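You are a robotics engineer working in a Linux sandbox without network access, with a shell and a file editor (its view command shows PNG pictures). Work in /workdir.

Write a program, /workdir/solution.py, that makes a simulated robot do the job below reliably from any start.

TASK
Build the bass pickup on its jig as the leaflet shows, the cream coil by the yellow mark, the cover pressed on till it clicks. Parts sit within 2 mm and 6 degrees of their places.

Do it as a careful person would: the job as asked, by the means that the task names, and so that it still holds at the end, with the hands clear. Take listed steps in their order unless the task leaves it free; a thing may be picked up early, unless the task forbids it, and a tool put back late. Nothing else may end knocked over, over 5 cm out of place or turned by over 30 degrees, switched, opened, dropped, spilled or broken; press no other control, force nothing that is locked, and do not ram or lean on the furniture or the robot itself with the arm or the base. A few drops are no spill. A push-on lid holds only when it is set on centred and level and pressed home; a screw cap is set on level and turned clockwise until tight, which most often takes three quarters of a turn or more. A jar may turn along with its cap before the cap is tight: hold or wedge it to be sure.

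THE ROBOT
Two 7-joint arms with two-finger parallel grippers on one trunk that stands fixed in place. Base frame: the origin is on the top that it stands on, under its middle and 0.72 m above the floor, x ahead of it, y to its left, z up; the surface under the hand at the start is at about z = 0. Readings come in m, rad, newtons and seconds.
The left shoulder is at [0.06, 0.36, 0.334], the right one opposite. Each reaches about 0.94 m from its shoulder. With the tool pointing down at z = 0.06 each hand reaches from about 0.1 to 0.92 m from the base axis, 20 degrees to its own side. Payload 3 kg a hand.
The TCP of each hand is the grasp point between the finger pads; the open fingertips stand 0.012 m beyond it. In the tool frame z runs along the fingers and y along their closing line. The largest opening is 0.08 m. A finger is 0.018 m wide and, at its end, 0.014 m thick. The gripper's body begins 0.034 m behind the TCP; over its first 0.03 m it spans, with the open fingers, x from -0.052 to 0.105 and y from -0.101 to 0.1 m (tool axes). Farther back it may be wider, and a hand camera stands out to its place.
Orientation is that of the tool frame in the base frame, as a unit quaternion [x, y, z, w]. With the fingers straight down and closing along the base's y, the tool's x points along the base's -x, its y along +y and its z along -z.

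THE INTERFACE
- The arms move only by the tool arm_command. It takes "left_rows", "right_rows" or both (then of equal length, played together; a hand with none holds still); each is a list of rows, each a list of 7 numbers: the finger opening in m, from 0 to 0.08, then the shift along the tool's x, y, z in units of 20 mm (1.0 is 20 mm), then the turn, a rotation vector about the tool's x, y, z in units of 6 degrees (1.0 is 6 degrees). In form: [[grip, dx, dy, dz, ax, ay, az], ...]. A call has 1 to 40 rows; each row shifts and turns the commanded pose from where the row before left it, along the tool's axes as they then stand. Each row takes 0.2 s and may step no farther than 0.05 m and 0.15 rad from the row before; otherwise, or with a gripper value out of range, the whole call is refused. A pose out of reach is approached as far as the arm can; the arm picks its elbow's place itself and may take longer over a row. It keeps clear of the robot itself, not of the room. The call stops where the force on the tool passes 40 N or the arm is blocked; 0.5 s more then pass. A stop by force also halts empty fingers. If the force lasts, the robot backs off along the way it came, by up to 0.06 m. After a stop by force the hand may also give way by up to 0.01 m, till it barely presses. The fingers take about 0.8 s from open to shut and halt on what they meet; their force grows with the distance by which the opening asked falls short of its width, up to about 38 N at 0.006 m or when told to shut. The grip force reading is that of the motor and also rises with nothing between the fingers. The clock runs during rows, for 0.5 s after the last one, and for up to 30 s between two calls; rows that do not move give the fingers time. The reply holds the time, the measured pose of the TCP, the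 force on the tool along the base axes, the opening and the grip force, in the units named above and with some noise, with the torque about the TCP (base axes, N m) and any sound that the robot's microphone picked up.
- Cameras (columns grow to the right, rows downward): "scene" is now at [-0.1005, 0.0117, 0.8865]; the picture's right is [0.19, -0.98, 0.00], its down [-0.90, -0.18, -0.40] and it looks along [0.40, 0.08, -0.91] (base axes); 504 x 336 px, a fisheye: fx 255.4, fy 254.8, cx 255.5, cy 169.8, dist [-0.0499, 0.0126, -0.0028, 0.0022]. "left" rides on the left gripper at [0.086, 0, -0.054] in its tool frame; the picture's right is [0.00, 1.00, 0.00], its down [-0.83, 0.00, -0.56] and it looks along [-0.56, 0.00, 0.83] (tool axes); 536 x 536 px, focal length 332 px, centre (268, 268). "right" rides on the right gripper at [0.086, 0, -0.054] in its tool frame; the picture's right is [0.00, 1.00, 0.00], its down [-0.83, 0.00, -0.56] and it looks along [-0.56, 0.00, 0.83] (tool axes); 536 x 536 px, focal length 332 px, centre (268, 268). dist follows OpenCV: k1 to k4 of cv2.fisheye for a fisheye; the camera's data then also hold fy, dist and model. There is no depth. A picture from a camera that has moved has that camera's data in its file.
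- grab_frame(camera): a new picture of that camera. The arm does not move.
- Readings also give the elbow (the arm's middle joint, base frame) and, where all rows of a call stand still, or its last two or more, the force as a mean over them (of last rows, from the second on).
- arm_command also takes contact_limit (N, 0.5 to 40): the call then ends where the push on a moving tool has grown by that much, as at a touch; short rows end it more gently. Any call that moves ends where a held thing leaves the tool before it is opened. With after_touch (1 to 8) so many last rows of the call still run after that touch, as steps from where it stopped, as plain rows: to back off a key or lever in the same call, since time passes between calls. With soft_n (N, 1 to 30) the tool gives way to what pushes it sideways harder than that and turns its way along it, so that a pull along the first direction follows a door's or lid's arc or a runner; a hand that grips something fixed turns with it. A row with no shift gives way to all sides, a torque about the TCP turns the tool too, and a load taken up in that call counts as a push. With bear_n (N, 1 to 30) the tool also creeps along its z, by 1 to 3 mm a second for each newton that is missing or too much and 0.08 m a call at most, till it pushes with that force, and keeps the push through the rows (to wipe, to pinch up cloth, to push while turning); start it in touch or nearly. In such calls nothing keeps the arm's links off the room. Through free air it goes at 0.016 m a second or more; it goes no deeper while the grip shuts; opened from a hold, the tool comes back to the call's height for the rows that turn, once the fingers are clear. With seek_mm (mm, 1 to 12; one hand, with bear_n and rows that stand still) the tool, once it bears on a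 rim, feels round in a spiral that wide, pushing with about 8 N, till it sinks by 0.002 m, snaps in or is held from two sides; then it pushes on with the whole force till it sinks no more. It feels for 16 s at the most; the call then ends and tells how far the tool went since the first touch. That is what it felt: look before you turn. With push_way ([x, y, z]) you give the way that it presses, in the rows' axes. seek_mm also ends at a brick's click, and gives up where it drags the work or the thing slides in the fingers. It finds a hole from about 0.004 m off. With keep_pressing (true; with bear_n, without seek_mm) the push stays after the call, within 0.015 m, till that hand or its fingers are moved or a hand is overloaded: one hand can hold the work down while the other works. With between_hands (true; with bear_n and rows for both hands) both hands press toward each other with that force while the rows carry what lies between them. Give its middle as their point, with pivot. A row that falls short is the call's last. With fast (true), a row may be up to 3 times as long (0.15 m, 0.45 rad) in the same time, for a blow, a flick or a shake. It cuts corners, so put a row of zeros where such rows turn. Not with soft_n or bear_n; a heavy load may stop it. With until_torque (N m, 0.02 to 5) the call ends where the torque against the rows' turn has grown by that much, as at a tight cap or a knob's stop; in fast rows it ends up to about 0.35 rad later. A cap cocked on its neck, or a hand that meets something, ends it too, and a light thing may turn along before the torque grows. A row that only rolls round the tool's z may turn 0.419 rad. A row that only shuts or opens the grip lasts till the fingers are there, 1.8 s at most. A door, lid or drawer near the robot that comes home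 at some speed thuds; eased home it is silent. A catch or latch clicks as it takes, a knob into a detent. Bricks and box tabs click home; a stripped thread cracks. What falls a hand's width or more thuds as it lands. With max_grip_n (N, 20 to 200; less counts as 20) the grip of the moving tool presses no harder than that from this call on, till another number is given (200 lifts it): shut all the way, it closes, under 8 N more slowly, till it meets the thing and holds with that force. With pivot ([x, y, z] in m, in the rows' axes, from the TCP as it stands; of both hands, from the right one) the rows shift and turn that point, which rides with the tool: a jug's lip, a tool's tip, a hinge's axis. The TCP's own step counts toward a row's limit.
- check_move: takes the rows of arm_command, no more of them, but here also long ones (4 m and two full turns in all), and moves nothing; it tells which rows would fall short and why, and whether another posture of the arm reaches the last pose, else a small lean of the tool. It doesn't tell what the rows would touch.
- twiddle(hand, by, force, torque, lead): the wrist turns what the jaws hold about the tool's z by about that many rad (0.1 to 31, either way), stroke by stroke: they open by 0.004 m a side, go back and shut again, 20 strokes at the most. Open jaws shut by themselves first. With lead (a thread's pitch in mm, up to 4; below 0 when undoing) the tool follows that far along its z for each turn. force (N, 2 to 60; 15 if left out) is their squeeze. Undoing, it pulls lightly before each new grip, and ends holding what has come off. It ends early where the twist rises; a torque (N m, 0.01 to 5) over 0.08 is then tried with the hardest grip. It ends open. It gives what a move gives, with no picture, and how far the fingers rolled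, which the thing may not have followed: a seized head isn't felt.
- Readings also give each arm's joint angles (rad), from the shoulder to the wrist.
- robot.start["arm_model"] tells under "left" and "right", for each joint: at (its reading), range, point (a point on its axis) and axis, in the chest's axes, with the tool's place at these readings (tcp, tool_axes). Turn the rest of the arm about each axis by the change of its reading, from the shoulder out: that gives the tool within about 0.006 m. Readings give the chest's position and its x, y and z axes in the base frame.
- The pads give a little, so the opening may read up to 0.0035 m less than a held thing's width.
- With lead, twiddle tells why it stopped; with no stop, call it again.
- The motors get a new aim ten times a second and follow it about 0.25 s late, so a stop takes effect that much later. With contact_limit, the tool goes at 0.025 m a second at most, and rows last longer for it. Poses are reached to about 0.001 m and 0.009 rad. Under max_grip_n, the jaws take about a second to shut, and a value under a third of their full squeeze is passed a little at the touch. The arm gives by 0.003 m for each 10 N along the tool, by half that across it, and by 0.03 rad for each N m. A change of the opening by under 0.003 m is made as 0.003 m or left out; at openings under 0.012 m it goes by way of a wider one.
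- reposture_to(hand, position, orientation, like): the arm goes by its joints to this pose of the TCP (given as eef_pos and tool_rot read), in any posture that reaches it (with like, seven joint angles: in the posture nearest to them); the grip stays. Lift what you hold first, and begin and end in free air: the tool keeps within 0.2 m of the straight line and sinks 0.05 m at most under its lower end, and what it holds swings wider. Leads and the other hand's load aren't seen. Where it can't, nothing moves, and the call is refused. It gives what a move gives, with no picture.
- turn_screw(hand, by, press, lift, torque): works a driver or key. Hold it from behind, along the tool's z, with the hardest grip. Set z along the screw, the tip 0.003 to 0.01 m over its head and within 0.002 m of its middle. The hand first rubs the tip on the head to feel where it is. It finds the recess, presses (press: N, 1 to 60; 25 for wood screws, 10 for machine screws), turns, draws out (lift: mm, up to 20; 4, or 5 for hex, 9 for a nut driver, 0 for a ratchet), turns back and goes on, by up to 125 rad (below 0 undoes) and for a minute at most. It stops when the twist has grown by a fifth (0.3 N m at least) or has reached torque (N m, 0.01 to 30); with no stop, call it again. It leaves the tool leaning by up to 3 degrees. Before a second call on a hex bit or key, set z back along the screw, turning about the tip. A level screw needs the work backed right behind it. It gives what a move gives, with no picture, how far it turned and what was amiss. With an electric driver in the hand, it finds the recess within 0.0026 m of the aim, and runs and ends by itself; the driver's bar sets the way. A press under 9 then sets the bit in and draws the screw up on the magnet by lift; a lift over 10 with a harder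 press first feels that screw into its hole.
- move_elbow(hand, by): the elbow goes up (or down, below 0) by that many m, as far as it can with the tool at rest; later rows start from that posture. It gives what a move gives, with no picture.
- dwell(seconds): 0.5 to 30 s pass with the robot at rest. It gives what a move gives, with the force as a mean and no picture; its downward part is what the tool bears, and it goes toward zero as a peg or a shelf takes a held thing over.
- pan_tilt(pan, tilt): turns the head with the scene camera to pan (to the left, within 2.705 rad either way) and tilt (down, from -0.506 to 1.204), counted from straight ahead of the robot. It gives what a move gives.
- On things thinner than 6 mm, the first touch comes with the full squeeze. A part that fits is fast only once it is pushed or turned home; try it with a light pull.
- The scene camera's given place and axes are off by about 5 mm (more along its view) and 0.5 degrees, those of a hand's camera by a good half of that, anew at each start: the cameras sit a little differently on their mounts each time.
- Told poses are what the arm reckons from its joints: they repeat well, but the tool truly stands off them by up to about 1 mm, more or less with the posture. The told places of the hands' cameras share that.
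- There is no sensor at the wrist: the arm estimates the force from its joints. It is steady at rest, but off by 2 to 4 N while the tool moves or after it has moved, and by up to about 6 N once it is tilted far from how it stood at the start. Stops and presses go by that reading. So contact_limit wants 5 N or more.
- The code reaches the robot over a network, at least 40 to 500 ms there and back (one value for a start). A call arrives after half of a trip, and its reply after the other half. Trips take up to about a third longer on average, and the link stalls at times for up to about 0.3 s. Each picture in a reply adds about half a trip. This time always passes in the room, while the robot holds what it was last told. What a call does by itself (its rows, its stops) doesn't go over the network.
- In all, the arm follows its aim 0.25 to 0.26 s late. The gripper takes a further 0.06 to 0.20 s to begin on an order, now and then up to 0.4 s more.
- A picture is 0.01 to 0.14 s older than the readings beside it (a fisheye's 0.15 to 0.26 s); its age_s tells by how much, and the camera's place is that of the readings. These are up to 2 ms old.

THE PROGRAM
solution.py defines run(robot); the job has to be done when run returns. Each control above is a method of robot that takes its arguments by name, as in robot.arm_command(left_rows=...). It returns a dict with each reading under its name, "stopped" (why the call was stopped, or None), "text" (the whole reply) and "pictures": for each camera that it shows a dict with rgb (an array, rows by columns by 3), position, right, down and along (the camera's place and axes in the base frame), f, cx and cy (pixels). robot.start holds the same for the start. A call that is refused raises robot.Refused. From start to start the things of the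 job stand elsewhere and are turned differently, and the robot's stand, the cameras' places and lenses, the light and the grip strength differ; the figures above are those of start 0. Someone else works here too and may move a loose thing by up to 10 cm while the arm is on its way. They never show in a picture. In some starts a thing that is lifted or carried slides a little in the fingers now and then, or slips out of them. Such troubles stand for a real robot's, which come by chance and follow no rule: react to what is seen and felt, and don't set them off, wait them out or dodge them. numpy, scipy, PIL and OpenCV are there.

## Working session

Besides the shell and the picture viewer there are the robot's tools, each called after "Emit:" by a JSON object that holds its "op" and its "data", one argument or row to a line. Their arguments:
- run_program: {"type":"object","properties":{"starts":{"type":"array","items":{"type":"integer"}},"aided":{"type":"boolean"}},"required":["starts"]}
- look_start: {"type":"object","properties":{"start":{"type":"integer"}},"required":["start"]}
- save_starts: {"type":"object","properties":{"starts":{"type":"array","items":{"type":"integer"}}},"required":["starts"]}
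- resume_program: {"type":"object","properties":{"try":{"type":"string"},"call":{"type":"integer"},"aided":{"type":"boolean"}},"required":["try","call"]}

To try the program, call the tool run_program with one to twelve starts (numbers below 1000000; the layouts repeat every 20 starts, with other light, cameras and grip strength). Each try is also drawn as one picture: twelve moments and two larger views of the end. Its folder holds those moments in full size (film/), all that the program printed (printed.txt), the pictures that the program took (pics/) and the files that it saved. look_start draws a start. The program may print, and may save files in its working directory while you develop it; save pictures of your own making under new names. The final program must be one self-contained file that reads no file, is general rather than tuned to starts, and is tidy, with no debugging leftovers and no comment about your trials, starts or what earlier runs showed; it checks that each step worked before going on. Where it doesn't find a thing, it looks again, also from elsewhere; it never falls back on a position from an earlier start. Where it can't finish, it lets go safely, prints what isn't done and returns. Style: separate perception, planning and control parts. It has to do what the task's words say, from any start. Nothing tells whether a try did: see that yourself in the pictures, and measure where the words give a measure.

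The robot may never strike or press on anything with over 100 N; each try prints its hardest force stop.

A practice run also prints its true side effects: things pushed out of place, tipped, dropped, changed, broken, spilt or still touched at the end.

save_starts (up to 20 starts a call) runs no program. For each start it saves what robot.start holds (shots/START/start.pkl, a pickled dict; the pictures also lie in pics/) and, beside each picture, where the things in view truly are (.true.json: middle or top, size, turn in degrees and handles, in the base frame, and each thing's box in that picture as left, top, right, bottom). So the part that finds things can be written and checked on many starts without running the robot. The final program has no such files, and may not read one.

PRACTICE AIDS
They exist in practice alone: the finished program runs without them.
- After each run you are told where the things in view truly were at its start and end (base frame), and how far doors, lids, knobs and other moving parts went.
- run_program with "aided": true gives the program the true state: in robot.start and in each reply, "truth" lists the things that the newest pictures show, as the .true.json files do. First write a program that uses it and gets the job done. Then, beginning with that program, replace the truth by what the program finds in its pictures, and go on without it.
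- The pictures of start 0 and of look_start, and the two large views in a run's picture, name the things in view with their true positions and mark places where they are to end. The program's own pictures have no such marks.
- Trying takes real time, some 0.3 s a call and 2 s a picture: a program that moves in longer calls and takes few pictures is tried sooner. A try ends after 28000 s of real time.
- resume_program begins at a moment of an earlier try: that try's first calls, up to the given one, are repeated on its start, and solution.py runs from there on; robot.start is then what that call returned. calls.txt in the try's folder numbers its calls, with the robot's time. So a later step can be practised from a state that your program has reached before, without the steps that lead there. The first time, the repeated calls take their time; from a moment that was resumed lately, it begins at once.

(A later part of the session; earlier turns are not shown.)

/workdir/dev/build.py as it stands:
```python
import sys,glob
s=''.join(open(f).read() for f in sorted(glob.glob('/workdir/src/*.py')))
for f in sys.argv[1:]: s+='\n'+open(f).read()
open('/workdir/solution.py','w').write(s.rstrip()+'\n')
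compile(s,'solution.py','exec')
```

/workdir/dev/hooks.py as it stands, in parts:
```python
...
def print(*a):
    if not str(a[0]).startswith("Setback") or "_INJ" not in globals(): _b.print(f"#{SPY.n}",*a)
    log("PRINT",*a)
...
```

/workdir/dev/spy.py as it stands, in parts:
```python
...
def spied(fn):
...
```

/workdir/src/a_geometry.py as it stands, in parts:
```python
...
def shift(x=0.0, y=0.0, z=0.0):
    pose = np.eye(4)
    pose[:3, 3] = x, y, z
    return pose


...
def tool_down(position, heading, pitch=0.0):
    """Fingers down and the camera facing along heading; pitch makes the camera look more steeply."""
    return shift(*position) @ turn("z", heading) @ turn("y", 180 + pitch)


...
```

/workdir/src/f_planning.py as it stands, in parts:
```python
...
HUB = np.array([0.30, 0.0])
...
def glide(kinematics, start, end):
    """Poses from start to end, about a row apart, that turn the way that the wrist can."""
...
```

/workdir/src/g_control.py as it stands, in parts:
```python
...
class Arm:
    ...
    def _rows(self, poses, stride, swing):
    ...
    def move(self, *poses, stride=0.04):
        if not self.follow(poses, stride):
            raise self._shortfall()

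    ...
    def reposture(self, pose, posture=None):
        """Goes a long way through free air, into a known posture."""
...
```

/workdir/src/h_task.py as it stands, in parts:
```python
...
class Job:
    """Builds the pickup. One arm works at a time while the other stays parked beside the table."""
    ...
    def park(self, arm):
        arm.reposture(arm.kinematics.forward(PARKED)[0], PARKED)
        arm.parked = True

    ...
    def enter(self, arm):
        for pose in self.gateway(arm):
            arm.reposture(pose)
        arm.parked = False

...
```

```bash
cd /workdir && cat src/g_control.py src/e_kinematics.py; cat dev/inject3.py dev/inject2.py; cat dev/b.sh dev/li.sh; cat dev/t55.py
```

```text
# ======================================================================== control: one arm

WIDE_OPEN = 0.08
TOUCH = 8.0


class Slipped(Setback):
    """A thing has left the fingers."""

    def __init__(self, thing):
        super().__init__(f"the {thing.part.name} slipped out of the fingers")
        self.thing = thing


class OutOfReach(Setback):
    """An arm's joints won't take it where it was sent."""


class Arm:
    """Moves one arm and keeps track of its readings, of the pose that it was last told and of what it holds."""

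    def __init__(self, robot, side):
        self.robot, self.side = robot, side
        self.kinematics = Kinematics(robot.start, side)
        self.opening, self.held, self.parked, self.pose = WIDE_OPEN, None, False, None
        self._read(robot.start)
        self.aim = self.pose
        self.camera = Camera(robot.start["pictures"][side], self.pose)

    def _read(self, reply):
        self.text, before = reply.get("text") or "", self.pose
        self.pose = shift(*reply[f"{self.side}_eef_pos"])
        self.pose[:3, :3] = Rotation.from_quat(reply[f"{self.side}_tool_rot"]).as_matrix()
        self.gap, self.joints = reply[f"{self.side}_finger_gap"], reply[f"{self.side}_joint angles"]
        self.force = np.array(reply.get(f"{self.side}_mean force", reply[f"{self.side}_contact_force"]))
        self.stopped = bool(reply.get("stopped"))
        arrived = not self.stopped and "out of reach" not in self.text
        if not arrived:
            self.aim = self.pose
        if self.held and (self.gap < 3 * MM or "left the tool" in self.text):
            behind = shift(*np.clip((before - self.pose)[:3, 3] / 2, -0.05, 0.05))
            lost, self.held = Thing(self.held.part, behind @ self.pose @ self.held.pose), None
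            raise Slipped(lost)
        return arrived

    def _shortfall(self):
        return (Setback if self.stopped else OutOfReach)(f"the {self.side} arm did not get where it was sent")

    def _rows(self, poses, stride, swing):
        rows, start = [], self.aim
        for pose in poses:
            way = step_of(inverse(start) @ pose)
            count = int(np.ceil(max(distance(start, pose) / stride, angle(start, pose) / swing, 1)))
            for i in range(count):
                step = step_of(inverse(nudge(way * i / count)) @ nudge(way * (i + 1) / count))
                rows.append([float(self.opening), *(step[:3] / 0.02).tolist(), *(np.degrees(step[3:]) / 6).tolist()])
            start = pose
        return rows

    def follow(self, poses, stride=0.04, **limits):
        """Goes through the poses on straight lines and tells whether it got to the end."""
        rows = self._rows(poses, stride, 8)
        self.aim = poses[-1]
        return all(self._read(self.robot.arm_command(**{f"{self.side}_rows": rows[first:first + 40]}, **limits))
                   for first in range(0, len(rows), 40))

    def can_follow(self, poses):
        rows = self._rows(poses[::-1][::len(poses) // 40 + 1][::-1], 1.0, 180)
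        return "every row is in reach" in self.robot.check_move(**{f"{self.side}_rows": rows})["text"]

    def move(self, *poses, stride=0.04):
        if not self.follow(poses, stride):
            raise self._shortfall()

    def feel(self, pose, stride):
        """Goes toward a pose, slowly at the end, until the tool touches something, and tells how far short that was."""
        back = (self.aim - pose)[:3, 3]
        easing = [shift(*unit(back) * left) @ pose for left in np.arange(4, 0, -1) * MM if left < np.linalg.norm(back)]
        return 0.0 if self.follow([*easing, pose], stride, contact_limit=TOUCH) else distance(self.pose, pose)

    def grip(self, opening):
        self.opening, self.held = opening, None
        self.follow([self.aim] * 3)

    def let_go(self, opening, sway=0.0):
        """Opens and eases off upward. Fingers that rub on something leave it behind if they sway along it as they rise."""
        self.grip(opening)
        swings = [1, -1, 1, -1, 1, -1, 1, -0.5, 0.25, 0]
        self.move(*(raised(self.aim, i * MM) @ shift(sway * swing) for i, swing in enumerate(swings)), stride=0.004)

    def reposture(self, pose, posture=None):
        """Goes a long way through free air, into a known posture."""
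        posture = self.kinematics.posture(pose) if posture is None else posture
        try:
            reply = self.robot.reposture_to(hand=self.side, position=pose[:3, 3].tolist(), like=posture.tolist(),
                                            orientation=Rotation.from_matrix(pose[:3, :3]).as_quat().tolist())
        except self.robot.Refused as refusal:
            raise OutOfReach(f"the {self.side} arm can't change its posture") from refusal
        self.aim = pose
        if not self._read(reply):
            raise self._shortfall()

    def look(self):
        """Takes a view with the arm at rest. Further moves count from where it has come to rest."""
        self._read(self.robot.dwell(seconds=0.5))
        self.aim = self.pose
        picture = self.robot.grab_frame(camera=self.side)["pictures"][self.side]
        return View(picture, self.camera, self.pose[:3, 3], self.gap)


# ======================================================================== planning: what the arms reach

class Kinematics:
    """One arm's joints, as the robot describes them."""

    def __init__(self, start, side):
        model = start["arm_model"][side]
        chest = shift(*start["chest position"])
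        chest[:3, :3] = np.transpose(start["chest axes"])
        self.zero = np.array(model["at"])
        self.low, self.high = np.transpose(model["range"])
        self.points = carry(chest, model["point"])
        self.axes = unit(np.array(model["axis"]) @ chest[:3, :3].T)
        tool = shift(*model["tcp"])
        tool[:3, :3] = Rotation.from_matrix(np.transpose(model["tool_axes"])).as_matrix()
        self.tool = chest @ tool
        self.shoulder, self.sense = self.points[0], np.sign(self.axes[0, 2])
        self.inward = -np.sign(self.shoulder[1])

    def forward(self, joints):
        """The tool's pose, and a point on each joint's axis with that axis."""
        pose, points, axes = np.eye(4), [], []
        for point, axis, change in zip(self.points, self.axes, joints - self.zero):
            points.append(carry(pose, point))
            axes.append(pose[:3, :3] @ axis)
            joint = nudge(np.r_[point, axis * change])
            joint[:3, 3] -= joint[:3, :3] @ point
            pose = pose @ joint
        return pose @ self.tool, np.array(points), np.array(axes)

    def bearing(self, point):
        return np.degrees(np.arctan2(point[1] - self.shoulder[1], point[0] - self.shoulder[0]))

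    def heading(self, pose):
        """The pose's heading, counted so that it never jumps within the wrist's range."""
        middle = self.bearing(pose[:3, 3]) - self.sense * np.degrees(self.low[6] + self.high[6]) / 2
        return middle + wrap(heading_of(pose) - middle)

    def awkwardness(self, pose):
        """One for each quarter turn of the hand from facing across the table, and more where the arm is folded up."""
        stretch = np.linalg.norm(pose[:2, 3] - self.shoulder[:2])
        return abs(self.heading(pose) - 90 * self.inward) / 90 + max(0.385 - stretch, 0) / 0.015

    def posture(self, pose):
        """Joint angles that reach the pose with the elbow up, or None."""
        bearing = self.bearing(pose[:3, 3])
        base, roll = np.radians([bearing, bearing - self.heading(pose)]) * self.sense
        margin = np.array([0.1, 0.1, 0.1, 0.06, 0.1, 0.1, 0.15])
        low, high = self.low + margin, self.high - margin
        low[3] = 0.95
        for swing in (0.0, 0.5, -0.5):
            joints = np.array([base - swing, 0.2, swing, 2.2, 0.0, 0.7, roll])
            for _ in range(40):
                reached, points, axes = self.forward(joints)
                twist = cv2.Rodrigues(pose[:3, :3] @ reached[:3, :3].T)[0].ravel()
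                error = np.r_[pose[:3, 3] - reached[:3, 3], 0.3 * twist]
                if np.linalg.norm(error) < 1e-4:
                    return joints
                jacobian = np.vstack([np.cross(axes, reached[:3, 3] - points).T, 0.3 * axes.T])
                step = jacobian.T @ np.linalg.solve(jacobian @ jacobian.T + 1e-4 * np.eye(6), error)
                joints = np.clip(joints + step * min(1.0, 0.3 / np.abs(step).max()), low, high)
        return None


# dev only: drops parts on purpose at a random moment of the carry
import random as _rnd
_INJ=dict(rows=None,left={},part=None)
def _arm_it(s,g):
    p=g.thing.part;n=_INJ['left'].setdefault(p,3 if p in (CREAM,RED) else 0)
    _INJ['rows']=_rnd.randint(2,16) if n>0 and _rnd.random()<(0.4 if p in POLES else 1) else None
    _INJ['part']=p
_wrap(Job,'take',before=_arm_it)
_follow=Arm.follow
def _f(self,poses,stride=0.04,**limits):
    if _INJ['rows'] is not None and self.held and limits: _INJ['rows']=None
    if _INJ['rows'] is not None and self.held:
        rows=self._rows(poses,stride,8);n=_INJ['rows']
        if n>=len(rows): _INJ['rows']-=len(rows)
        else:
            _INJ['rows']=None;_INJ['left'][_INJ['part']]-=1
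            rows=(rows+[[0]*7,[0]*7,[0]*7])[:n+3]
            for r in rows[n:]: r[0]=self.gap+0.008
            log('INJECT',_INJ['part'].name,n)
            self.robot.arm_command(**{f"{self.side}_rows":rows})
            self.robot.arm_command(**{f"{self.side}_rows":[[self.gap+0.008,0,0,-1,0,0,0]]})
            r=dict(self.robot.arm_command(**{f"{self.side}_rows":[[0]*7]*3}));r['stopped']='injected';r['text']+=' left the tool'
            return self._read(r)
    return _follow(self,poses,stride,**limits)
Arm.follow=_f
def _tr(r,s,*a):
    p=_INJ.get('part')
    if p: log('TRUE',[(np.round(np.array(t['centre'])*1000).tolist(),t['yaw'],t['tilt']) for t in (SPY.truth or []) if p.name in t['name']])
_wrap(Bench,'take_stock',after=_tr)
_run0=run
def _run1(robot): _INJ.update(rows=None,left={},part=None);_run0(robot)
run=spied(_run1)
def _cap(s,*a):
    if SPY.n>750: raise Impasse('too many calls')
_wrap(Job,'locate',before=_cap)
def _flip(r,s,g):
    if g.thing.part is PLATE and not _INJ['left'].get('flipped'):
        _INJ['left']['flipped']=1;log('INJECT flip')
        s.arm.held.pose=s.arm.held.pose@shift(z=.008)@turn('y',180)
        s.hand_over(leaflet()[0])
        raise Slipped(s.lay_down())
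_wrap(Job,'take',after=_flip)
_leaflet=leaflet
def leaflet(): return _leaflet()[:4]
# dev only: drops parts on purpose at a random moment of the carry
import random as _rnd
_INJ=dict(rows=None,left={},part=None)
def _arm_it(s,g):
    p=g.thing.part;n=_INJ['left'].setdefault(p,2 if p in POLES+(CREAM,RED) else 1)
    _INJ['rows']=_rnd.randint(2,16) if n>0 and _rnd.random()<(0.4 if p in POLES else 0.8) else None
    _INJ['part']=p
_wrap(Job,'take',before=_arm_it)
_follow=Arm.follow
def _f(self,poses,stride=0.04,**limits):
    if _INJ['rows'] is not None and self.held and limits: _INJ['rows']=None
    if _INJ['rows'] is not None and self.held:
        rows=self._rows(poses,stride,8);n=_INJ['rows']
        if n>=len(rows): _INJ['rows']-=len(rows)
        else:
            _INJ['rows']=None;_INJ['left'][_INJ['part']]-=1
            rows=(rows+[[0]*7,[0]*7,[0]*7])[:n+3]
            for r in rows[n:]: r[0]=self.gap+0.008
            log('INJECT',_INJ['part'].name,n)
            self.robot.arm_command(**{f"{self.side}_rows":rows})
            self.robot.arm_command(**{f"{self.side}_rows":[[self.gap+0.008,0,0,-1,0,0,0]]})
            r=dict(self.robot.arm_command(**{f"{self.side}_rows":[[0]*7]*3}));r['stopped']='injected';r['text']+=' left the tool'
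            return self._read(r)
    return _follow(self,poses,stride,**limits)
Arm.follow=_f
def _tr(r,s,*a):
    p=_INJ.get('part')
    if p: log('TRUE',[(np.round(np.array(t['centre'])*1000).tolist(),t['yaw'],t['tilt']) for t in (SPY.truth or []) if p.name in t['name']])
_wrap(Bench,'take_stock',after=_tr)
_run0=run
def _run1(robot): _INJ.update(rows=None,left={},part=None);_run0(robot)
run=spied(_run1)
def _cap(s,*a):
    if SPY.n>1500: raise Impasse('too many calls')
_wrap(Job,'locate',before=_cap)
#!/bin/sh
cd /workdir && python dev/build.py dev/spy.py dev/hooks.py ${1:-dev/full.py}
#!/bin/sh
# short story of a run
grep -E "^(=====|INJECT|PRINT|GRASP|HANDOVER|LAYDOWN|TRUE|Traceback)" /workdir/runs/$1/log.txt | sed 's/  */ /g; s/\[ /[/g; s/ pole piece//g; s/\.0,/,/g; s/\.0\]/]/g; s/ hold .*//; s/ yaw [-0-9.]*//' | uniq | cut -c1-${2:-170}
from common import *
st=pickle.load(open('/workdir/shots/0/start.pkl','rb'))
K={s:Kinematics(st,s) for s in ('left','right')}
print(K['left'].low,K['left'].high)
step=leaflet()[0]
for g,t in (('left','right'),('right','left')):
  for along,pitch in ((0,0),(-27,16)):
    plate=Thing(PLATE,shift(.3,0,.008)@turn('x',180))
    gr=[x for x in flat_grasps(plate,step.tips) if x.pitch==pitch and np.allclose(x.hold,pinch(0,along*MM,step.tips,pitch))][0]
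    held=Thing(PLATE,squared(inverse(gr.tool())@plate.pose))
    G=meeting(K[g],PLATE);tg=taking_over(G,held,pitch,step)
    print(gr.onward,fmt(inverse(G@held.pose)@tg.thing.pose),K[g].posture(G),K[t].posture(tg.tool()),K[t].posture(tg.tool(.045)),fmt(inverse(G)@tg.tool()),
      round(separation(G@np.r_[HAND,fingers(.048)],tg.tool()@np.r_[HAND,fingers(.048)]).min()*1000,1))
```

```bash
cd /workdir && sh dev/lc.sh runs/037_start0 104 116 330 2>/dev/null || sh dev/lc.sh 037_start0 104 116 330; cat dev/lc.sh
```

```text
#!/bin/sh
# log lines between two call numbers
awk -v a=$2 -v b=$3 '/^  #/{n=substr($1,2)+0} n>=a&&n<=b' /workdir/runs/$1/log.txt | sed 's/  */ /g; s/\[ /[/g; s/ hand would fall short://; s/the arm would meet the robot.s body/body/; s/; no clear.*//; s/arm_c //; s/, / /g; s/contact_limit/cl/; s/the force on the tool changed by as much as was asked; the/touch/; s/ e \[.*//' | grep -v "PIC\|every row" | cut -c1-${4:-250}
```

```bash
cd /workdir && sh dev/lc.sh 037_start0 106 116 330; python dev/t55.py 2>&1 | tail; cd dev && python t55.py; cd ..; cat src/b_parts.py
```

```text
 #106 r t=193.3 [268.6 329. 28.5] F [-0.38 0.87 -0.87] gap 46.9 37.5 q [1.04 0.98 0.3 1.42 -0.35 0.8 -0.16]
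 #107 r t=194.9 [271.8 327.8 94.9] F [-1.3 -0.4 -1.4] gap 46.9 37.3 q [1.01 0.85 0.34 1.46 -0.32 0.89 -0.18]
INJECT flip
HANDOVER
 #109 r t=197.9 [279.6 28.9 169.6] F [-1.0 -0.2 -0.97] gap 46.9 37.6 q [0.68 -0.02 0.38 2.57 0.01 0.58 -0.18]
 #110 repos r t=199.4 [280.1 30. 170.4] F [-0.5 0.2 -1.8] gap 46.9 37.5 q [0.68 -0.01 0.38 2.57 0.01 0.59 -0.18]
 #111 reposture_to REFUSED it found no way there; nothing moved
 #112 r t=200.7 [280.1 30. 170.2] F [-0.55 0.04 -1.78] gap 46.9 37.7 q [0.68 -0.01 0.38 2.57 0.01 0.59 -0.17]
PRINT Setback: the right arm can't change its posture.
LAYDOWN
 #114 r t=204.6 [420. -0.2 57.9] F [0.0 0.7 -1.9] gap 46.9 37.9 q [0.67 0.41 0.1 2.35 -0.12 0.38 0.87]
 #115 r t=209.3 [419.8 0.1 12.6] F [-0.8 0.2 -0.5] gap 46.9 37.6 {'cl': 8.0} q [0.69 0.54 0.08 2.32 -0.14 0.29 0.89] stopped in row 18 (right hand): touch
 #116 r t=210.8 [419.8 0.1 12.5] F [-0.67 0.24 -0.33] gap 59.1 0.0 q [0.69 0.54 0.08 2.32 -0.14 0.29 0.89]
[-2.86 -1.73 -2.86  0.1  -2.86 -0.58 -3.65] [2.86 1.73 2.86 3.04 2.86 3.12 2.08]
to the other hand [  0.   0.   0.  -0.  -0. 180.] [ 0.56  0.14 -0.02  2.77  2.1   1.45 -2.94] [ 0.49  0.22 -0.    2.76  2.05  1.5  -3.  ] [ 0.44  0.2  -0.1   2.81  1.91  1.55 -3.01] [  25.    0.   17. -180.    0.    0.] 7.0
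to the other hand [  0.   0.   0.  -0.  -0. 180.] [ 0.56  0.14 -0.02  2.77  2.1   1.45 -2.94] [ 0.62  0.02 -0.11  2.82  2.06  1.42 -2.87] [ 0.61 -0.08 -0.24  2.88  1.92  1.44 -2.84] [ -27.51    0.     13.99 -180.      0.      0.  ] 8.5
to the other hand [  0.   0.   0.  -0.  -0. 180.] [ 0.56  0.14 -0.02  2.77  2.1   1.45 -2.94] [ 0.49  0.22 -0.    2.76  2.05  1.5  -3.  ] [ 0.44  0.2  -0.1   2.81  1.91  1.55 -3.01] [  25.    0.   17. -180.    0.    0.] 7.0
to the other hand [  0.   0.   0.  -0.  -0. 180.] [ 0.56  0.14 -0.02  2.77  2.1   1.45 -2.94] [ 0.62  0.02 -0.11  2.82  2.06  1.42 -2.87] [ 0.61 -0.08 -0.24  2.88  1.92  1.44 -2.84] [ -27.51    0.     13.99 -180.      0.      0.  ] 8.5
[-2.86 -1.73 -2.86  0.1  -2.86 -0.58 -3.65] [2.86 1.73 2.86 3.04 2.86 3.12 2.08]
to the other hand [  0.   0.   0.  -0.  -0. 180.] [ 0.56  0.14 -0.02  2.77  2.1   1.45 -2.94] [ 0.49  0.22 -0.    2.76  2.05  1.5  -3.  ] [ 0.44  0.2  -0.1   2.81  1.91  1.55 -3.01] [  25.    0.   17. -180.    0.    0.] 7.0
to the other hand [  0.   0.   0.  -0.  -0. 180.] [ 0.56  0.14 -0.02  2.77  2.1   1.45 -2.94] [ 0.62  0.02 -0.11  2.82  2.06  1.42 -2.87] [ 0.61 -0.08 -0.24  2.88  1.92  1.44 -2.84] [ -27.51    0.     13.99 -180.      0.      0.  ] 8.5
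to the other hand [  0.   0.   0.  -0.  -0. 180.] [ 0.56  0.14 -0.02  2.77  2.1   1.45 -2.94] [ 0.49  0.22 -0.    2.76  2.05  1.5  -3.  ] [ 0.44  0.2  -0.1   2.81  1.91  1.55 -3.01] [  25.    0.   17. -180.    0.    0.] 7.0
to the other hand [  0.   0.   0.  -0.  -0. 180.] [ 0.56  0.14 -0.02  2.77  2.1   1.45 -2.94] [ 0.62  0.02 -0.11  2.82  2.06  1.42 -2.87] [ 0.61 -0.08 -0.24  2.88  1.92  1.44 -2.84] [ -27.51    0.     13.99 -180.      0.      0.  ] 8.5
# ======================================================================== the parts
# A flat part's frame lies in the middle of its underside, x along its length, z up.
# A pole piece's frame lies in its middle, z along its axis. Figures here are in millimetres.

PINS = [(x, y) for x in (-39.5, 39.5) for y in (-12.0, 12.0)]
BORES = (-28.5, -9.5, 9.5, 28.5)
RACK_HOLES = [(x, y) for x in (-95.0, -61.0, -27.0, 7.0) for y in (-23.0, 23.0)]
RESTS = [(-80, 5), (-30, 5), (38, 3), (82, 3)]
TOP = [(0, 0, 1), (0, 0, 1)]


def line(start, end, faces=TOP, spacing=3.0, radius=0.0):
    """Samples of a straight edge, one per row: point, tangent, the normals of the two faces that
    meet there, and a radius that is not zero where the edge is the outline of a round rod."""
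    start, end = np.array(start, float), np.array(end, float)
    count = max(2, round(np.linalg.norm(end - start) / spacing))
    return [[*(start + (end - start) * (i + 0.5) / count) * MM, *unit(end - start), *faces[0], *faces[1], radius * MM]
            for i in range(count)]


def circle(x, y, z, radius, count, facing=1):
    return [[(x + radius * np.cos(a)) * MM, (y + radius * np.sin(a)) * MM, z * MM, -np.sin(a), np.cos(a), 0,
             0, 0, facing, 0, 0, facing, 0] for a in (np.arange(count) + 0.5) * 2 * np.pi / count]


def polygon(corners, z, spacing=3.0):
    return [row for a, b in zip(corners, corners[1:] + corners[:1]) for row in line((*a, z), (*b, z), TOP, spacing)]


def rectangle(length, width, z, spacing=3.0):
    x, y = length / 2, width / 2
    return polygon([(-x, -y), (x, -y), (x, y), (-x, y)], z, spacing)


def rim(length, width, z, spacing=3.0):
    """The upper edges of a box, each seen together with its top or its side."""
    return [[*row[:9], row[4], -row[3], 0, 0] for row in rectangle(length, width, z, spacing)]


def skirt(length, width, z=0.0, spacing=6.0):
    """The lower edges of a box, each seen only together with its side."""
    rows = rectangle(length, width, z, spacing)
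    return [[*row[:6], row[4], -row[3], 0, row[4], -row[3], 0, 0] for row in rows]


def rod(x, y, low, high, radius, spacing):
    return [row for side in (-1, 1) for row in line((x, y, low), (x, y, high), TOP, spacing, side * radius)]


def holes(places, z, radius, count):
    return [row for x, y in places for row in circle(x, y, z, radius, count)]


def underneath(rows):
    """Edges that are seen only together with the underside."""
    return [[*row[:6], 0, 0, -1, 0, 0, -1, 0] for row in rows]


def plate_edges():
    rows = holes(PINS, 2, 1.95, 10) + underneath(rectangle(90.4, 48, 0, 6) + holes(PINS, 0, 1.95, 6))
    for side in (-1, 1):
        rows += line((side * 45.2, -23, 2), (side * 45.2, 23, 2))
        rows += line((-34, side * 23.7, 8), (34, side * 23.7, 8)) + line((-34, side * 21.9, 8), (34, side * 21.9, 8), spacing=6)
        rows += line((37, side * 24, 2), (44, side * 24, 2)) + line((-37, side * 24, 2), (-44, side * 24, 2))
    return rows


def tab_edges():
    """The long edges of the six tabs that hold the bar on the plate."""
    spans = [((x + off, -3.5), (x + off, 3.5)) for x in (-36, 36) for off in (-0.8, 0.8)]
    spans += [((x - 1.7, y + off), (x + 1.7, y + off)) for x in (-19, 19) for y in (-8, 8) for off in (-0.8, 0.8)]
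    return np.array([row for start, end in spans for row in line((*start, 3.7), (*end, 3.7), spacing=1)])


def bar_edges():
    rows = skirt(67.8, 12.3)
    for side in (-1, 1):
        rows += line((-33, side * 6.15, 6), (33, side * 6.15, 6), [(0, 0, 1), (0, side, 0)])
        rows += line((side * 33.9, -5, 6), (side * 33.9, 5, 6), spacing=0.6)
    return rows


def coil_edges():
    bores = [(x, 0) for x in BORES]
    return (rim(88.6, 23.6, 13) + skirt(88.6, 23.6) + holes(bores, 13, 4.5, 12) + holes([(-39.5, 0), (39.5, 0)], 13, 1.6, 8)
            + underneath(holes(bores, 0, 4.5, 8)))


def cover_edges():
    return (rim(95.6, 53.6, 23) + skirt(95.6, 53.6, 0.6) + holes(PINS, 23, 1.8, 6)
            + holes([(x, y) for x in BORES for y in (-12, 12)], 23, 4.95, 10))


def jig_edges():
    mark = polygon([(-14.8, -44.2), (14.8, -44.2), (0, -30.95)], 20.2, 1.5)
    return rectangle(140.7, 89.8, 18.85) + mark + [row for x, y in PINS for row in rod(1.009 * x, 1.009 * y, 23, 46, 1.59, 3)]


def pole_edges():
    ends = [[*row[:9], row[4], -row[3], 0, 0] for end in (-1, 1) for row in circle(0, 0, end * 10.8, 4.5, 16, end)]
    return ends + rod(0, 0, -10, 10, 4.75, 3)


def pole_board_edges():
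    rack = polygon([(-111, -37), (24, -37), (24, 37), (-111, 37)], 16, 4)
    return rack + holes(RACK_HOLES, 16, 5, 8) + rectangle(240, 125, 8, 5)


def coil_board_edges():
    rests = [row for x, half in RESTS[2:] for side in (-half, half) for y in (-55, -33)
             for row in line((x + side, y, 16), (x + side, y + 8, 16), spacing=1.5)]
    return rests + rectangle(240, 170, 8, 6)


def block(length, width, low, high, x=0.0, y=0.0):
    return box((x - length / 2, x + length / 2), (y - width / 2, y + width / 2), (low, high))


def patch(xs, ys, z):
    return [(x, y, z) for x in xs for y in ys]


class Part:
    """A kind of thing: its size, its edges, some points that show its colour and the boxes that it fills."""

    def __init__(self, name, size, edges, spots=(), boxes=None):
        self.name, (self.length, self.width, self.height) = name, np.array(size) * MM
        self.edges, self.spots = np.array(edges, float), np.array(spots, float) * MM
        self.plan = self.edges[(self.edges[:, 12] == 0) & (self.edges[:, 8] > 0.5)]
        self.boxes = np.array(boxes or [block(size[0], size[1], 0, size[2])])
        self.top = corners_of(self.boxes[0])[:, 2].max()


ALONG = range(-30, 31, 10)
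JIG = Part("jig", (140, 90, 20), jig_edges(), patch((-3, 0, 3), (-41, -38), 20),
           [block(140, 90, 0, 20)] + [block(3, 3, 20, 53, *pin) for pin in PINS])
POLE_BOARD = Part("pole board", (240, 125, 16), pole_board_edges(), (), [block(240, 125, 0, 8), block(135, 74, 8, 16, -43.5)])
COIL_BOARD = Part("coil board", (240, 170, 16), coil_board_edges(), (),
                  [block(240, 170, 0, 8)] + [block(2 * half, 30, 8, 16, x, -40) for x, half in RESTS])
PLATE = Part("base plate", (90, 48, 8), plate_edges(), patch(ALONG, (-16, 16), 2),
             [block(90, 48, 0, 2), block(70, 2, 2, 8, y=-23), block(70, 2, 2, 8, y=23)])
BAR = Part("ferrite bar", (68, 12, 6), bar_edges(), patch(ALONG, (-2, 2), 6))
CREAM, RED = (Part(f"{colour} coil", (88, 23.5, 13), coil_edges(), patch(ALONG, (-8.3, 8.3), 13)) for colour in ("cream", "red"))
SILVER, GOLD = (Part(f"{colour} pole piece", (9.5, 9.5, 22), pole_edges(), patch((-2, 0, 2), (-2, 0, 2), 11),
                     [block(9, 9, -11, 11)]) for colour in ("silver", "gold"))
COVER = Part("cover", (96, 54, 23), cover_edges(), patch(ALONG, (-22, 0, 22), 23),
             [block(96, 54, 9, 23)] + [block(96, 2, 0, 9, y=y) for y in (-26, 26)] + [block(2, 54, 0, 9, x) for x in (-47, 47)])
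FLAT_PARTS = (COVER, RED, CREAM, PLATE, BAR)
POLES = (SILVER, GOLD)
BOARDS = (POLE_BOARD, COIL_BOARD)
JIG_GREY = np.array(patch(range(-60, 61, 20), (-25, 0, 30), 20)) * MM
JIG_MARK = block(26, 12, 20, 20, y=-39)
PIN_TIPS = 53 * MM
TABLE = block(3000, 3000, -100, 0)

# The gripper in its tool frame; a finger's y counts from the face of its pad.
FINGER = np.array([box((-9, 9), (0, 14), (-6, 12)), box((-10, 10), (6, 20), (-13, -6)), box((-12, 12), (7, 27), (-38, -13))])
HAND = np.array([box((-17, 17), (-100, 100), (-50, -34)), box((-30, 30), (-100, 100), (-100, -50)),
                 box((-52, 0), (-22, 22), (-100, -46)), box((0, 106), (-23, 23), (-90, -42)),
                 box((-48, 48), (-48, 48), (-290, -100))])
FINGERTIP = 12 * MM


def fingers(opening):
    one = shift(y=opening / 2) @ FINGER
    return np.concatenate([one, turn("z", 180) @ one])
```

```bash
cd /workdir && cat src/a_geometry.py | sed -n 1,132p; cat dev/spy.py dev/hooks.py dev/full.py | cut -c1-220
```

```text
"""Builds the bass pickup on its jig: base plate, ferrite bar, coils, pole pieces and cover."""
import contextlib
import copy
import itertools
from dataclasses import dataclass

import cv2
import numpy as np
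from scipy import fft, ndimage, optimize
from scipy.spatial.transform import Rotation

MM = 0.001
UP = np.array([0.0, 0.0, 1.0])


class Setback(Exception):
    """Something went wrong that another attempt may put right."""


class Impasse(Exception):
    """The job can't go on."""


# ======================================================================== geometry
# A pose is a 4 x 4 matrix. Lengths are in metres and angles in degrees.

def shift(x=0.0, y=0.0, z=0.0):
    pose = np.eye(4)
    pose[:3, 3] = x, y, z
    return pose


def turn(axis, degrees):
    pose = np.eye(4)
    i, j = {"x": (1, 2), "y": (2, 0), "z": (0, 1)}[axis]
    c, s = np.cos(np.radians(degrees)), np.sin(np.radians(degrees))
    pose[i, i], pose[i, j], pose[j, i], pose[j, j] = c, -s, s, c
    return pose


def nudge(step):
    """The pose for three shifts and a rotation vector."""
    pose = shift(*step[:3])
    pose[:3, :3] = cv2.Rodrigues(np.asarray(step[3:], float))[0]
    return pose


def step_of(pose):
    """The inverse of nudge."""
    return np.r_[pose[:3, 3], Rotation.from_matrix(pose[:3, :3]).as_rotvec()]


def inverse(pose):
    result = np.eye(4)
    result[:3, :3] = pose[:3, :3].T
    result[:3, 3] = -pose[:3, :3].T @ pose[:3, 3]
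    return result


def carry(pose, points):
    return np.asarray(points) @ pose[:3, :3].T + pose[:3, 3]


def unit(vectors):
    return vectors / np.maximum(np.linalg.norm(vectors, axis=-1, keepdims=True), 1e-12)


def wrap(degrees, period=360.0):
    return (degrees + period / 2) % period - period / 2


def yaw_of(pose):
    return np.degrees(np.arctan2(pose[1, 0], pose[0, 0]))


def tilt_of(pose):
    return np.degrees(np.arccos(np.clip(pose[2, 2], -1, 1)))


def distance(a, b):
    return np.linalg.norm(a[:3, 3] - b[:3, 3])


def angle(a, b):
    return np.degrees(np.arccos(np.clip((np.trace(a[:3, :3].T @ b[:3, :3]) - 1) / 2, -1, 1)))


def mismatch(a, b):
    """How far apart two poses put a point that lies 40 mm from their origin."""
    return np.hypot(distance(a, b), 0.04 * np.radians(angle(a, b)))


def tool_down(position, heading, pitch=0.0):
    """Fingers down and the camera facing along heading; pitch makes the camera look more steeply."""
    return shift(*position) @ turn("z", heading) @ turn("y", 180 + pitch)


def heading_of(tool):
    return np.degrees(np.arctan2(-tool[0, 1], tool[1, 1]))


def raised(pose, height):
    return shift(z=height) @ pose


def at_height(pose, height):
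    return raised(pose, height - pose[2, 3])


def at_least(pose, height):
    return at_height(pose, max(height, pose[2, 3]))


def box(x, y, z):
    """A box between pairs of bounds in mm: the pose of its middle, with axes as long as its half edges."""
    low, high = np.transpose([x, y, z]) * MM
    return shift(*(low + high) / 2) @ np.diag([*(high - low) / 2, 1.0])


def corners_of(block):
    return carry(block, list(itertools.product((-1, 1), repeat=3)))


def separation(first, second):
    """The gap between each of the first boxes and each of the second; below zero where they overlap."""
    a, b = np.broadcast_arrays(np.swapaxes(first[:, None, :3], -1, -2), np.swapaxes(second[None, :, :3], -1, -2))
    edges, between = np.concatenate([a[..., :3, :], b[..., :3, :]], -2), b[..., 3:, :] - a[..., 3:, :]
    crossed = np.cross(a[..., :3, None, :], b[..., None, :3, :]).reshape(*a.shape[:2], 9, 3)
    axes = np.swapaxes(unit(np.concatenate([edges, crossed + 1e-11], -2)), -1, -2)
    return (np.abs(between @ axes).sum(-2) - np.abs(edges @ axes).sum(-2)).max(-1)


import pickle as _pk, time as _tm, traceback as _tb
_LOG=[]
def log(*a):
    with np.printoptions(suppress=True,linewidth=200,precision=4): _LOG.append(' '.join(str(x) for x in a))
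def fmt(T): s=step_of(T);return np.r_[s[:3]*1000,np.degrees(s[3:])].round(2)
class Spy:
    """dev only: logs calls, saves pictures"""
    def __init__(s,robot):
        s._r=robot;s.start=robot.start;s.Refused=robot.Refused;s.n=0;s.truth=robot.start.get('truth');s.last=robot.start
    def __getattr__(s,name):
        f=getattr(s._r,name)
        def g(**k):
            s.n+=1
            try: r=f(**k)
            except s._r.Refused as e:
                log(f'  #{s.n}',name,'REFUSED',str(e)[:200]);raise
            if r.get('truth') is not None: s.truth=r['truth']
            if name=='grab_frame':
                c=k['camera'];d=dict(r['pictures'][c]);d['rgb']=cv2.imencode('.png',d['rgb'])[1]
                _pk.dump(dict(side=c,picture=d,pos=s.last.get(c+'_eef_pos'),gap=s.last.get(c+'_finger_gap'),truth=r.get('truth'),camera=(CAMS[c].mount,CAMS[c].correction,CAMS[c].grey) if c in CAMS else None),open(f'v{s.n
                log(f'  #{s.n} PIC',c)
            elif name=='check_move': log(f'  #{s.n} check',r['text'][:150])
            else:
                s.last=r
                side=k.get('hand') or ('left' if 'left_rows' in k else 'right' if 'right_rows' in k else None)
                extra=[l for l in r['text'].splitlines() if l and not l.startswith(('left_','right_','time_s','chest','head pan','left joints','right joints','stopped'))]
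                if side: log(f'  #{s.n}',name[:5],side[0],f"t={r['time_s']:.1f}",(np.array(r[side+'_eef_pos'])*1000).round(1),'F',r.get(side+'_mean force',r[side+'_contact_force']),'gap',round(r[side+'_finger_gap']*1000,
                elif extra: log(f'  #{s.n}',name,' | '.join(extra)[:300])
            return r
        return g
CAMS={}
_arm_init=Arm.__init__
def _init(self,robot,side): _arm_init(self,robot,side);CAMS[side]=self.camera
Arm.__init__=_init
def spied(fn):
    def run(robot):
        global SPY
        _LOG.clear();CAMS.clear();t=_tm.process_time()
        SPY=Spy(robot)
        try: fn(SPY)
        except Exception: print(_tb.format_exc()[-900:]);log(_tb.format_exc())
        finally:
            log('cpu',_tm.process_time()-t,'calls',SPY.n)
            open('log.txt','w').write('\n'.join(_LOG)+'\n')
    return run
import builtins as _b
def print(*a):
    if not str(a[0]).startswith("Setback") or "_INJ" not in globals(): _b.print(f"#{SPY.n}",*a)
    log("PRINT",*a)
def _truth_near(part,pose):
    T=[t for t in (SPY.truth or []) if part.name in t['name']]
    if not T: return ''
    c=carry(pose,[0,0,0 if part in POLES else part.height/2]) if part is not JIG else carry(pose,[0,0,.0265])
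    t=min(T,key=lambda t:np.linalg.norm(c-t['centre']))
    return f"err {((c-t['centre'])*1000).round(1)} yaw {wrap(yaw_of(pose)-t['yaw'],180) if part not in POLES else 0:.1f} tilt {tilt_of(pose):.1f}/{t['tilt']}"
def _d(t): return t and f"{t.part.name} {(t.pose[:3,3]*1000).round(1)} s{t.score:.2f} {_truth_near(t.part,t.pose)}"
def _wrap(owner,name,before=None,after=None):
    f=owner[name] if isinstance(owner,dict) else getattr(owner,name)
    def g(*a,**k):
        if before: before(*a,**k)
        r=f(*a,**k)
        if after: after(r,*a,**k)
        return r
    if isinstance(owner,dict): owner[name]=g
    else: setattr(owner,name,g)
_G=globals();_last={}
_wrap(_G,'match',after=lambda r,*a:_last.update(prev=_last.get('m'),m=r))
_wrap(Job,'fit',before=lambda s,st:log('=====',st.part.name,st.seat[:3,3]*1000))
_wrap(Job,'take',before=lambda s,g:log('GRASP',s.arm.side,_d(g.thing),g.onward,'cost',round(g.cost,1),'open',round(g.opening*1000,1),'pitch',g.pitch,'hold',(g.hold[:3,3]*1000).round(),'head',round(heading_of(g.tool()))))
_wrap(Job,'measure_jig',after=lambda r,s:log('JIG',s.arm.side,_d(s.bench.jig),fmt(s.arm.camera.correction)))
_wrap(Job,'survey',before=lambda s,*a:log('SURVEY',a))
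_wrap(Job,'hand_over',before=lambda s,*a:log('HANDOVER'))
_wrap(Job,'lay_down',before=lambda s,*a:log('LAYDOWN'))
_wrap(Job,'jig_in_place',before=lambda s,v:_last.update(j=s.bench.jig.pose),after=lambda r,s,v:log('JIGCHECK',r,round(_last['m'].score,2),fmt(inverse(_last['j'])@_last['m'].pose)[[0,1,5]],_truth_near(JIG,s.bench.jig.pose
_wrap(Bench,'take_stock',after=lambda r,s,*a:log('STOCK',*[f"{t.part.name[:6]}{(t.pose[:3,3]*1000).round().astype(int).tolist()}t{tilt_of(t.pose):.0f}s{t.score:.2f}" for t in s.loose]))
_wrap(_G,'second_look',after=lambda r,v,t:log('SECOND',bool(r),round(agreement(v[-1:],t.part.edges,_last['m'].pose),2),fmt(inverse(t.pose)@_last['m'].pose),_truth_near(t.part,_last['m'].pose)))
_wrap(_G,'in_hand',after=lambda r,v,t:log('INHAND',round(_last['prev'].score,2),round(_last['m'].score,2),fmt(inverse(t.pose)@r.pose),'slid',fmt(inverse(v.tool@t.pose)@_last['m'].pose),_truth_near(t.part,v.tool@r.pose)))
_wrap(_G,'on_seat',after=lambda r,v,p,seat:log('SEAT',p.name,r and (round(r.score,2),fmt(inverse(seat)@r.pose)),tint_at(v,carry(seat,p.spots)).round(2),_truth_near(p,seat)))
def _e(r,s,reply):
    if hasattr(s,'aim') and _LOG and _LOG[-1].startswith(f'  #{SPY.n} '): _LOG[-1]+=' e '+str(np.r_[(s.pose[:3,3]-s.aim[:3,3])*1000,fmt(inverse(s.aim)@s.pose)[3:]].round(1).tolist())
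_wrap(Arm,'_read',after=_e)
def _save_state(s,step):
    b=s.bench
    st=dict(call=SPY.n,k=len(b.done),loose=[(t.part.name,t.pose,t.score) for t in b.loose],jig=b.jig.pose,backdrop=b.backdrop,arm=s.arm.side,last_seen={p.name:v for p,v in b.last_seen.items()},
      arms={a.side:dict(kin=a.kinematics.__dict__,cam=a.camera.__dict__,own={k:v for k,v in a.__dict__.items() if k not in('robot','kinematics','camera')},jig=s.jig_seen_by.get(a)) for a in (s.left,s.right)})
    _pk.dump(st,open(f'state{len(b.done)}.pkl','wb'))
_wrap(Job,'fit',before=_save_state)
run=spied(run)
```

```bash
cd /workdir && cat > dev/probe.py <<'E'
def _probe(robot):
    j=Job(robot);s=j
    s.right.move(shift(y=-0.1) @ s.right.aim)
    s.park(s.right)
    s.left.move(shift(-0.08, 0.06) @ s.left.aim)
    s.left.reposture(tool_down([*HUB + [-0.01, 0.05], 0.24], 0, 15))
    s.left.reposture(s.home)
    a=s.left;K=a.kinematics
    for x,z in ((.30,.16),(.33,.16),(.33,.195),(.36,.16),(.36,.195),(.33,.26)):
      for y in (0,.045):
        out=[]
        for p in (-55,-66,-78,-90):
            g=tool_down([x,y,z],90*K.inward,p)
            poses=glide(K,a.aim,g)
            t=robot.check_move(left_rows=a._rows(poses,1.0,180))['text']
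            out.append('ok' if 'every row' in t else f'{len(poses)}:'+t[:110])
        print(x,y,z,out)
run=spied(_probe)
E
sh dev/b.sh dev/probe.py
```

```text
(no output)
```

Emit:
{"op": "run_program", "data": {
  "starts": [0],
  "aided": true
}}

```text
start 0: the program ran to its end; ended at 23 s after 53 calls; force stops 0; side effects: none; picture: runs/038_start0/film.png
truly, at the start (base frame, m): pickup base plate middle [0.268, 0.339, 0.02], turned -87.0 degrees; ferrite bar middle [0.273, 0.224, 0.019], turned -87.0 degrees; cream coil middle [0.364, 0.311, 0.015], turned -9.0 degrees; red coil middle [0.394, 0.197, 0.015], turned -106.0 degrees; gold pole piece middle [0.353, -0.108, 0.011], turned -53.0 degrees; pickup cover middle [0.306, -0.258, 0.019], turned 121.0 degrees; boom microphone middle [0.48, -0.12, 0.287], turned 90.0 degrees; pedal leaflet middle [0.604, 0.03, 0.133], turned -90.0 degrees; pickup jig middle [0.29, 0.07, 0.027], turned -90.0 degrees; coil board middle [0.31, 0.286, 0.008], turned -87.0 degrees; pole board middle [0.27, -0.165, 0.008], turned -90.0 degrees; pickup leaflet middle [0.604, 0.455, 0.133], turned -90.0 degrees
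truly, at the end (base frame, m): pickup base plate middle [0.268, 0.339, 0.02], turned -87.0 degrees; ferrite bar middle [0.273, 0.224, 0.019], turned -87.0 degrees; cream coil middle [0.364, 0.311, 0.015], turned -9.0 degrees; red coil middle [0.394, 0.197, 0.015], turned -106.0 degrees; gold pole piece middle [0.353, -0.108, 0.011], turned -53.0 degrees; pickup cover middle [0.306, -0.258, 0.019], turned 121.0 degrees; pickup jig middle [0.29, 0.07, 0.027], turned -90.0 degrees; pole board middle [0.27, -0.165, 0.008], turned -90.0 degrees; boom microphone middle [0.48, -0.12, 0.287], turned 90.0 degrees; pedal leaflet middle [0.604, 0.03, 0.133], turned -90.0 degrees; coil board middle [0.31, 0.286, 0.008], turned -87.0 degrees
#9 0.3 0 0.16 ['ok', 'ok', 'ok', 'ok']
#13 0.3 0.045 0.16 ['ok', 'ok', 'ok', 'ok']
#17 0.33 0 0.16 ['ok', 'ok', 'ok', 'ok']
#21 0.33 0.045 0.16 ['ok', 'ok', 'ok', 'ok']
#25 0.33 0 0.195 ['ok', 'ok', 'ok', 'ok']
#29 0.33 0.045 0.195 ['ok', 'ok', 'ok', 'ok']
#33 0.36 0 0.16 ['ok', 'ok', 'ok', 'ok']
#37 0.36 0.045 0.16 ['ok', 'ok', 'ok', 'ok']
#41 0.36 0 0.195 ['ok', 'ok', 'ok', 'ok']
#45 0.36 0.045 0.195 ['ok', 'ok', 'ok', 'ok']
#49 0.33 0 0.26 ['ok', 'ok', 'ok', 'ok']
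#53 0.33 0.045 0.26 ['ok', 'ok', 'ok', 'ok']
```

```bash
cd /workdir && cat > dev/probe.py <<'E'
def _probe(robot):
    j=Job(robot);s=j
    s.right.move(shift(y=-0.1) @ s.right.aim)
    s.park(s.right)
    s.left.move(shift(-0.08, 0.06) @ s.left.aim)
    s.left.reposture(tool_down([*HUB + [-0.01, 0.05], 0.24], 0, 15))
    a=s.left;K=a.kinematics
    for x,z in ((.30,.17),(.33,.195),(.30,.26)):
        out=[]
        for p in (-45,-55,-66,-78,-90):
            a.reposture(s.home)
            g=tool_down([x,0,z],90*K.inward,p)
            try: a.reposture(g);out.append((p,'ok'))
            except OutOfReach: out.append((p,'no'))
        print(x,z,out)
    a.reposture(s.home)
    g=tool_down([.31,0,.195],90*K.inward,-90)
    a.move(*glide(K,a.aim,g))
    print(a.joints,a.force)
    b=s.right
    s.enter(b)
    g=tool_down([.31,-.06,.195],90,-90)
    b.move(*glide(b.kinematics,b.aim,g))
    print(b.joints,b.force)
    for c in ('left','right'): robot.grab_frame(camera=c)
run=spied(_probe)
E
sh dev/b.sh dev/probe.py
```

```text
(no output)
```

Emit:
{"op": "run_program", "data": {
  "starts": [0],
  "aided": true
}}

```text
start 0: the program ran to its end; ended at 152 s after 41 calls; force stops 0; side effects: none; picture: runs/039_start0/film.png
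truly, at the start (base frame, m): pickup base plate middle [0.268, 0.339, 0.02], turned -87.0 degrees; ferrite bar middle [0.273, 0.224, 0.019], turned -87.0 degrees; cream coil middle [0.364, 0.311, 0.015], turned -9.0 degrees; red coil middle [0.394, 0.197, 0.015], turned -106.0 degrees; gold pole piece middle [0.353, -0.108, 0.011], turned -53.0 degrees; pickup cover middle [0.306, -0.258, 0.019], turned 121.0 degrees; boom microphone middle [0.48, -0.12, 0.287], turned 90.0 degrees; pedal leaflet middle [0.604, 0.03, 0.133], turned -90.0 degrees; pickup jig middle [0.29, 0.07, 0.027], turned -90.0 degrees; coil board middle [0.31, 0.286, 0.008], turned -87.0 degrees; pole board middle [0.27, -0.165, 0.008], turned -90.0 degrees; pickup leaflet middle [0.604, 0.455, 0.133], turned -90.0 degrees
truly, at the end (base frame, m): pickup base plate middle [0.268, 0.339, 0.02], turned -87.0 degrees; ferrite bar middle [0.273, 0.224, 0.019], turned -87.0 degrees; cream coil middle [0.364, 0.311, 0.015], turned -9.0 degrees; pickup cover middle [0.306, -0.258, 0.019], turned 121.0 degrees; pickup jig middle [0.29, 0.07, 0.027], turned -90.0 degrees; boom microphone middle [0.48, -0.12, 0.287], turned 90.0 degrees; pole board middle [0.27, -0.165, 0.008], turned -90.0 degrees; pedal leaflet middle [0.604, 0.03, 0.133], turned -90.0 degrees; coil board middle [0.31, 0.286, 0.008], turned -87.0 degrees
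#14 0.3 0.17 [(-45, 'ok'), (-55, 'ok'), (-66, 'ok'), (-78, 'ok'), (-90, 'ok')]
#24 0.33 0.195 [(-45, 'ok'), (-55, 'ok'), (-66, 'ok'), (-78, 'ok'), (-90, 'ok')]
#34 0.3 0.26 [(-45, 'ok'), (-55, 'ok'), (-66, 'ok'), (-78, 'ok'), (-90, 'ok')]
#36 [0.946, 0.119, -0.363, 2.819, 2.154, 1.487, -2.946] [-2.9  0.1 -1.9]
#39 [0.639, 0.061, -0.258, 2.899, 1.95, 1.517, -2.964] [-4.5 -4.   1.3]
```

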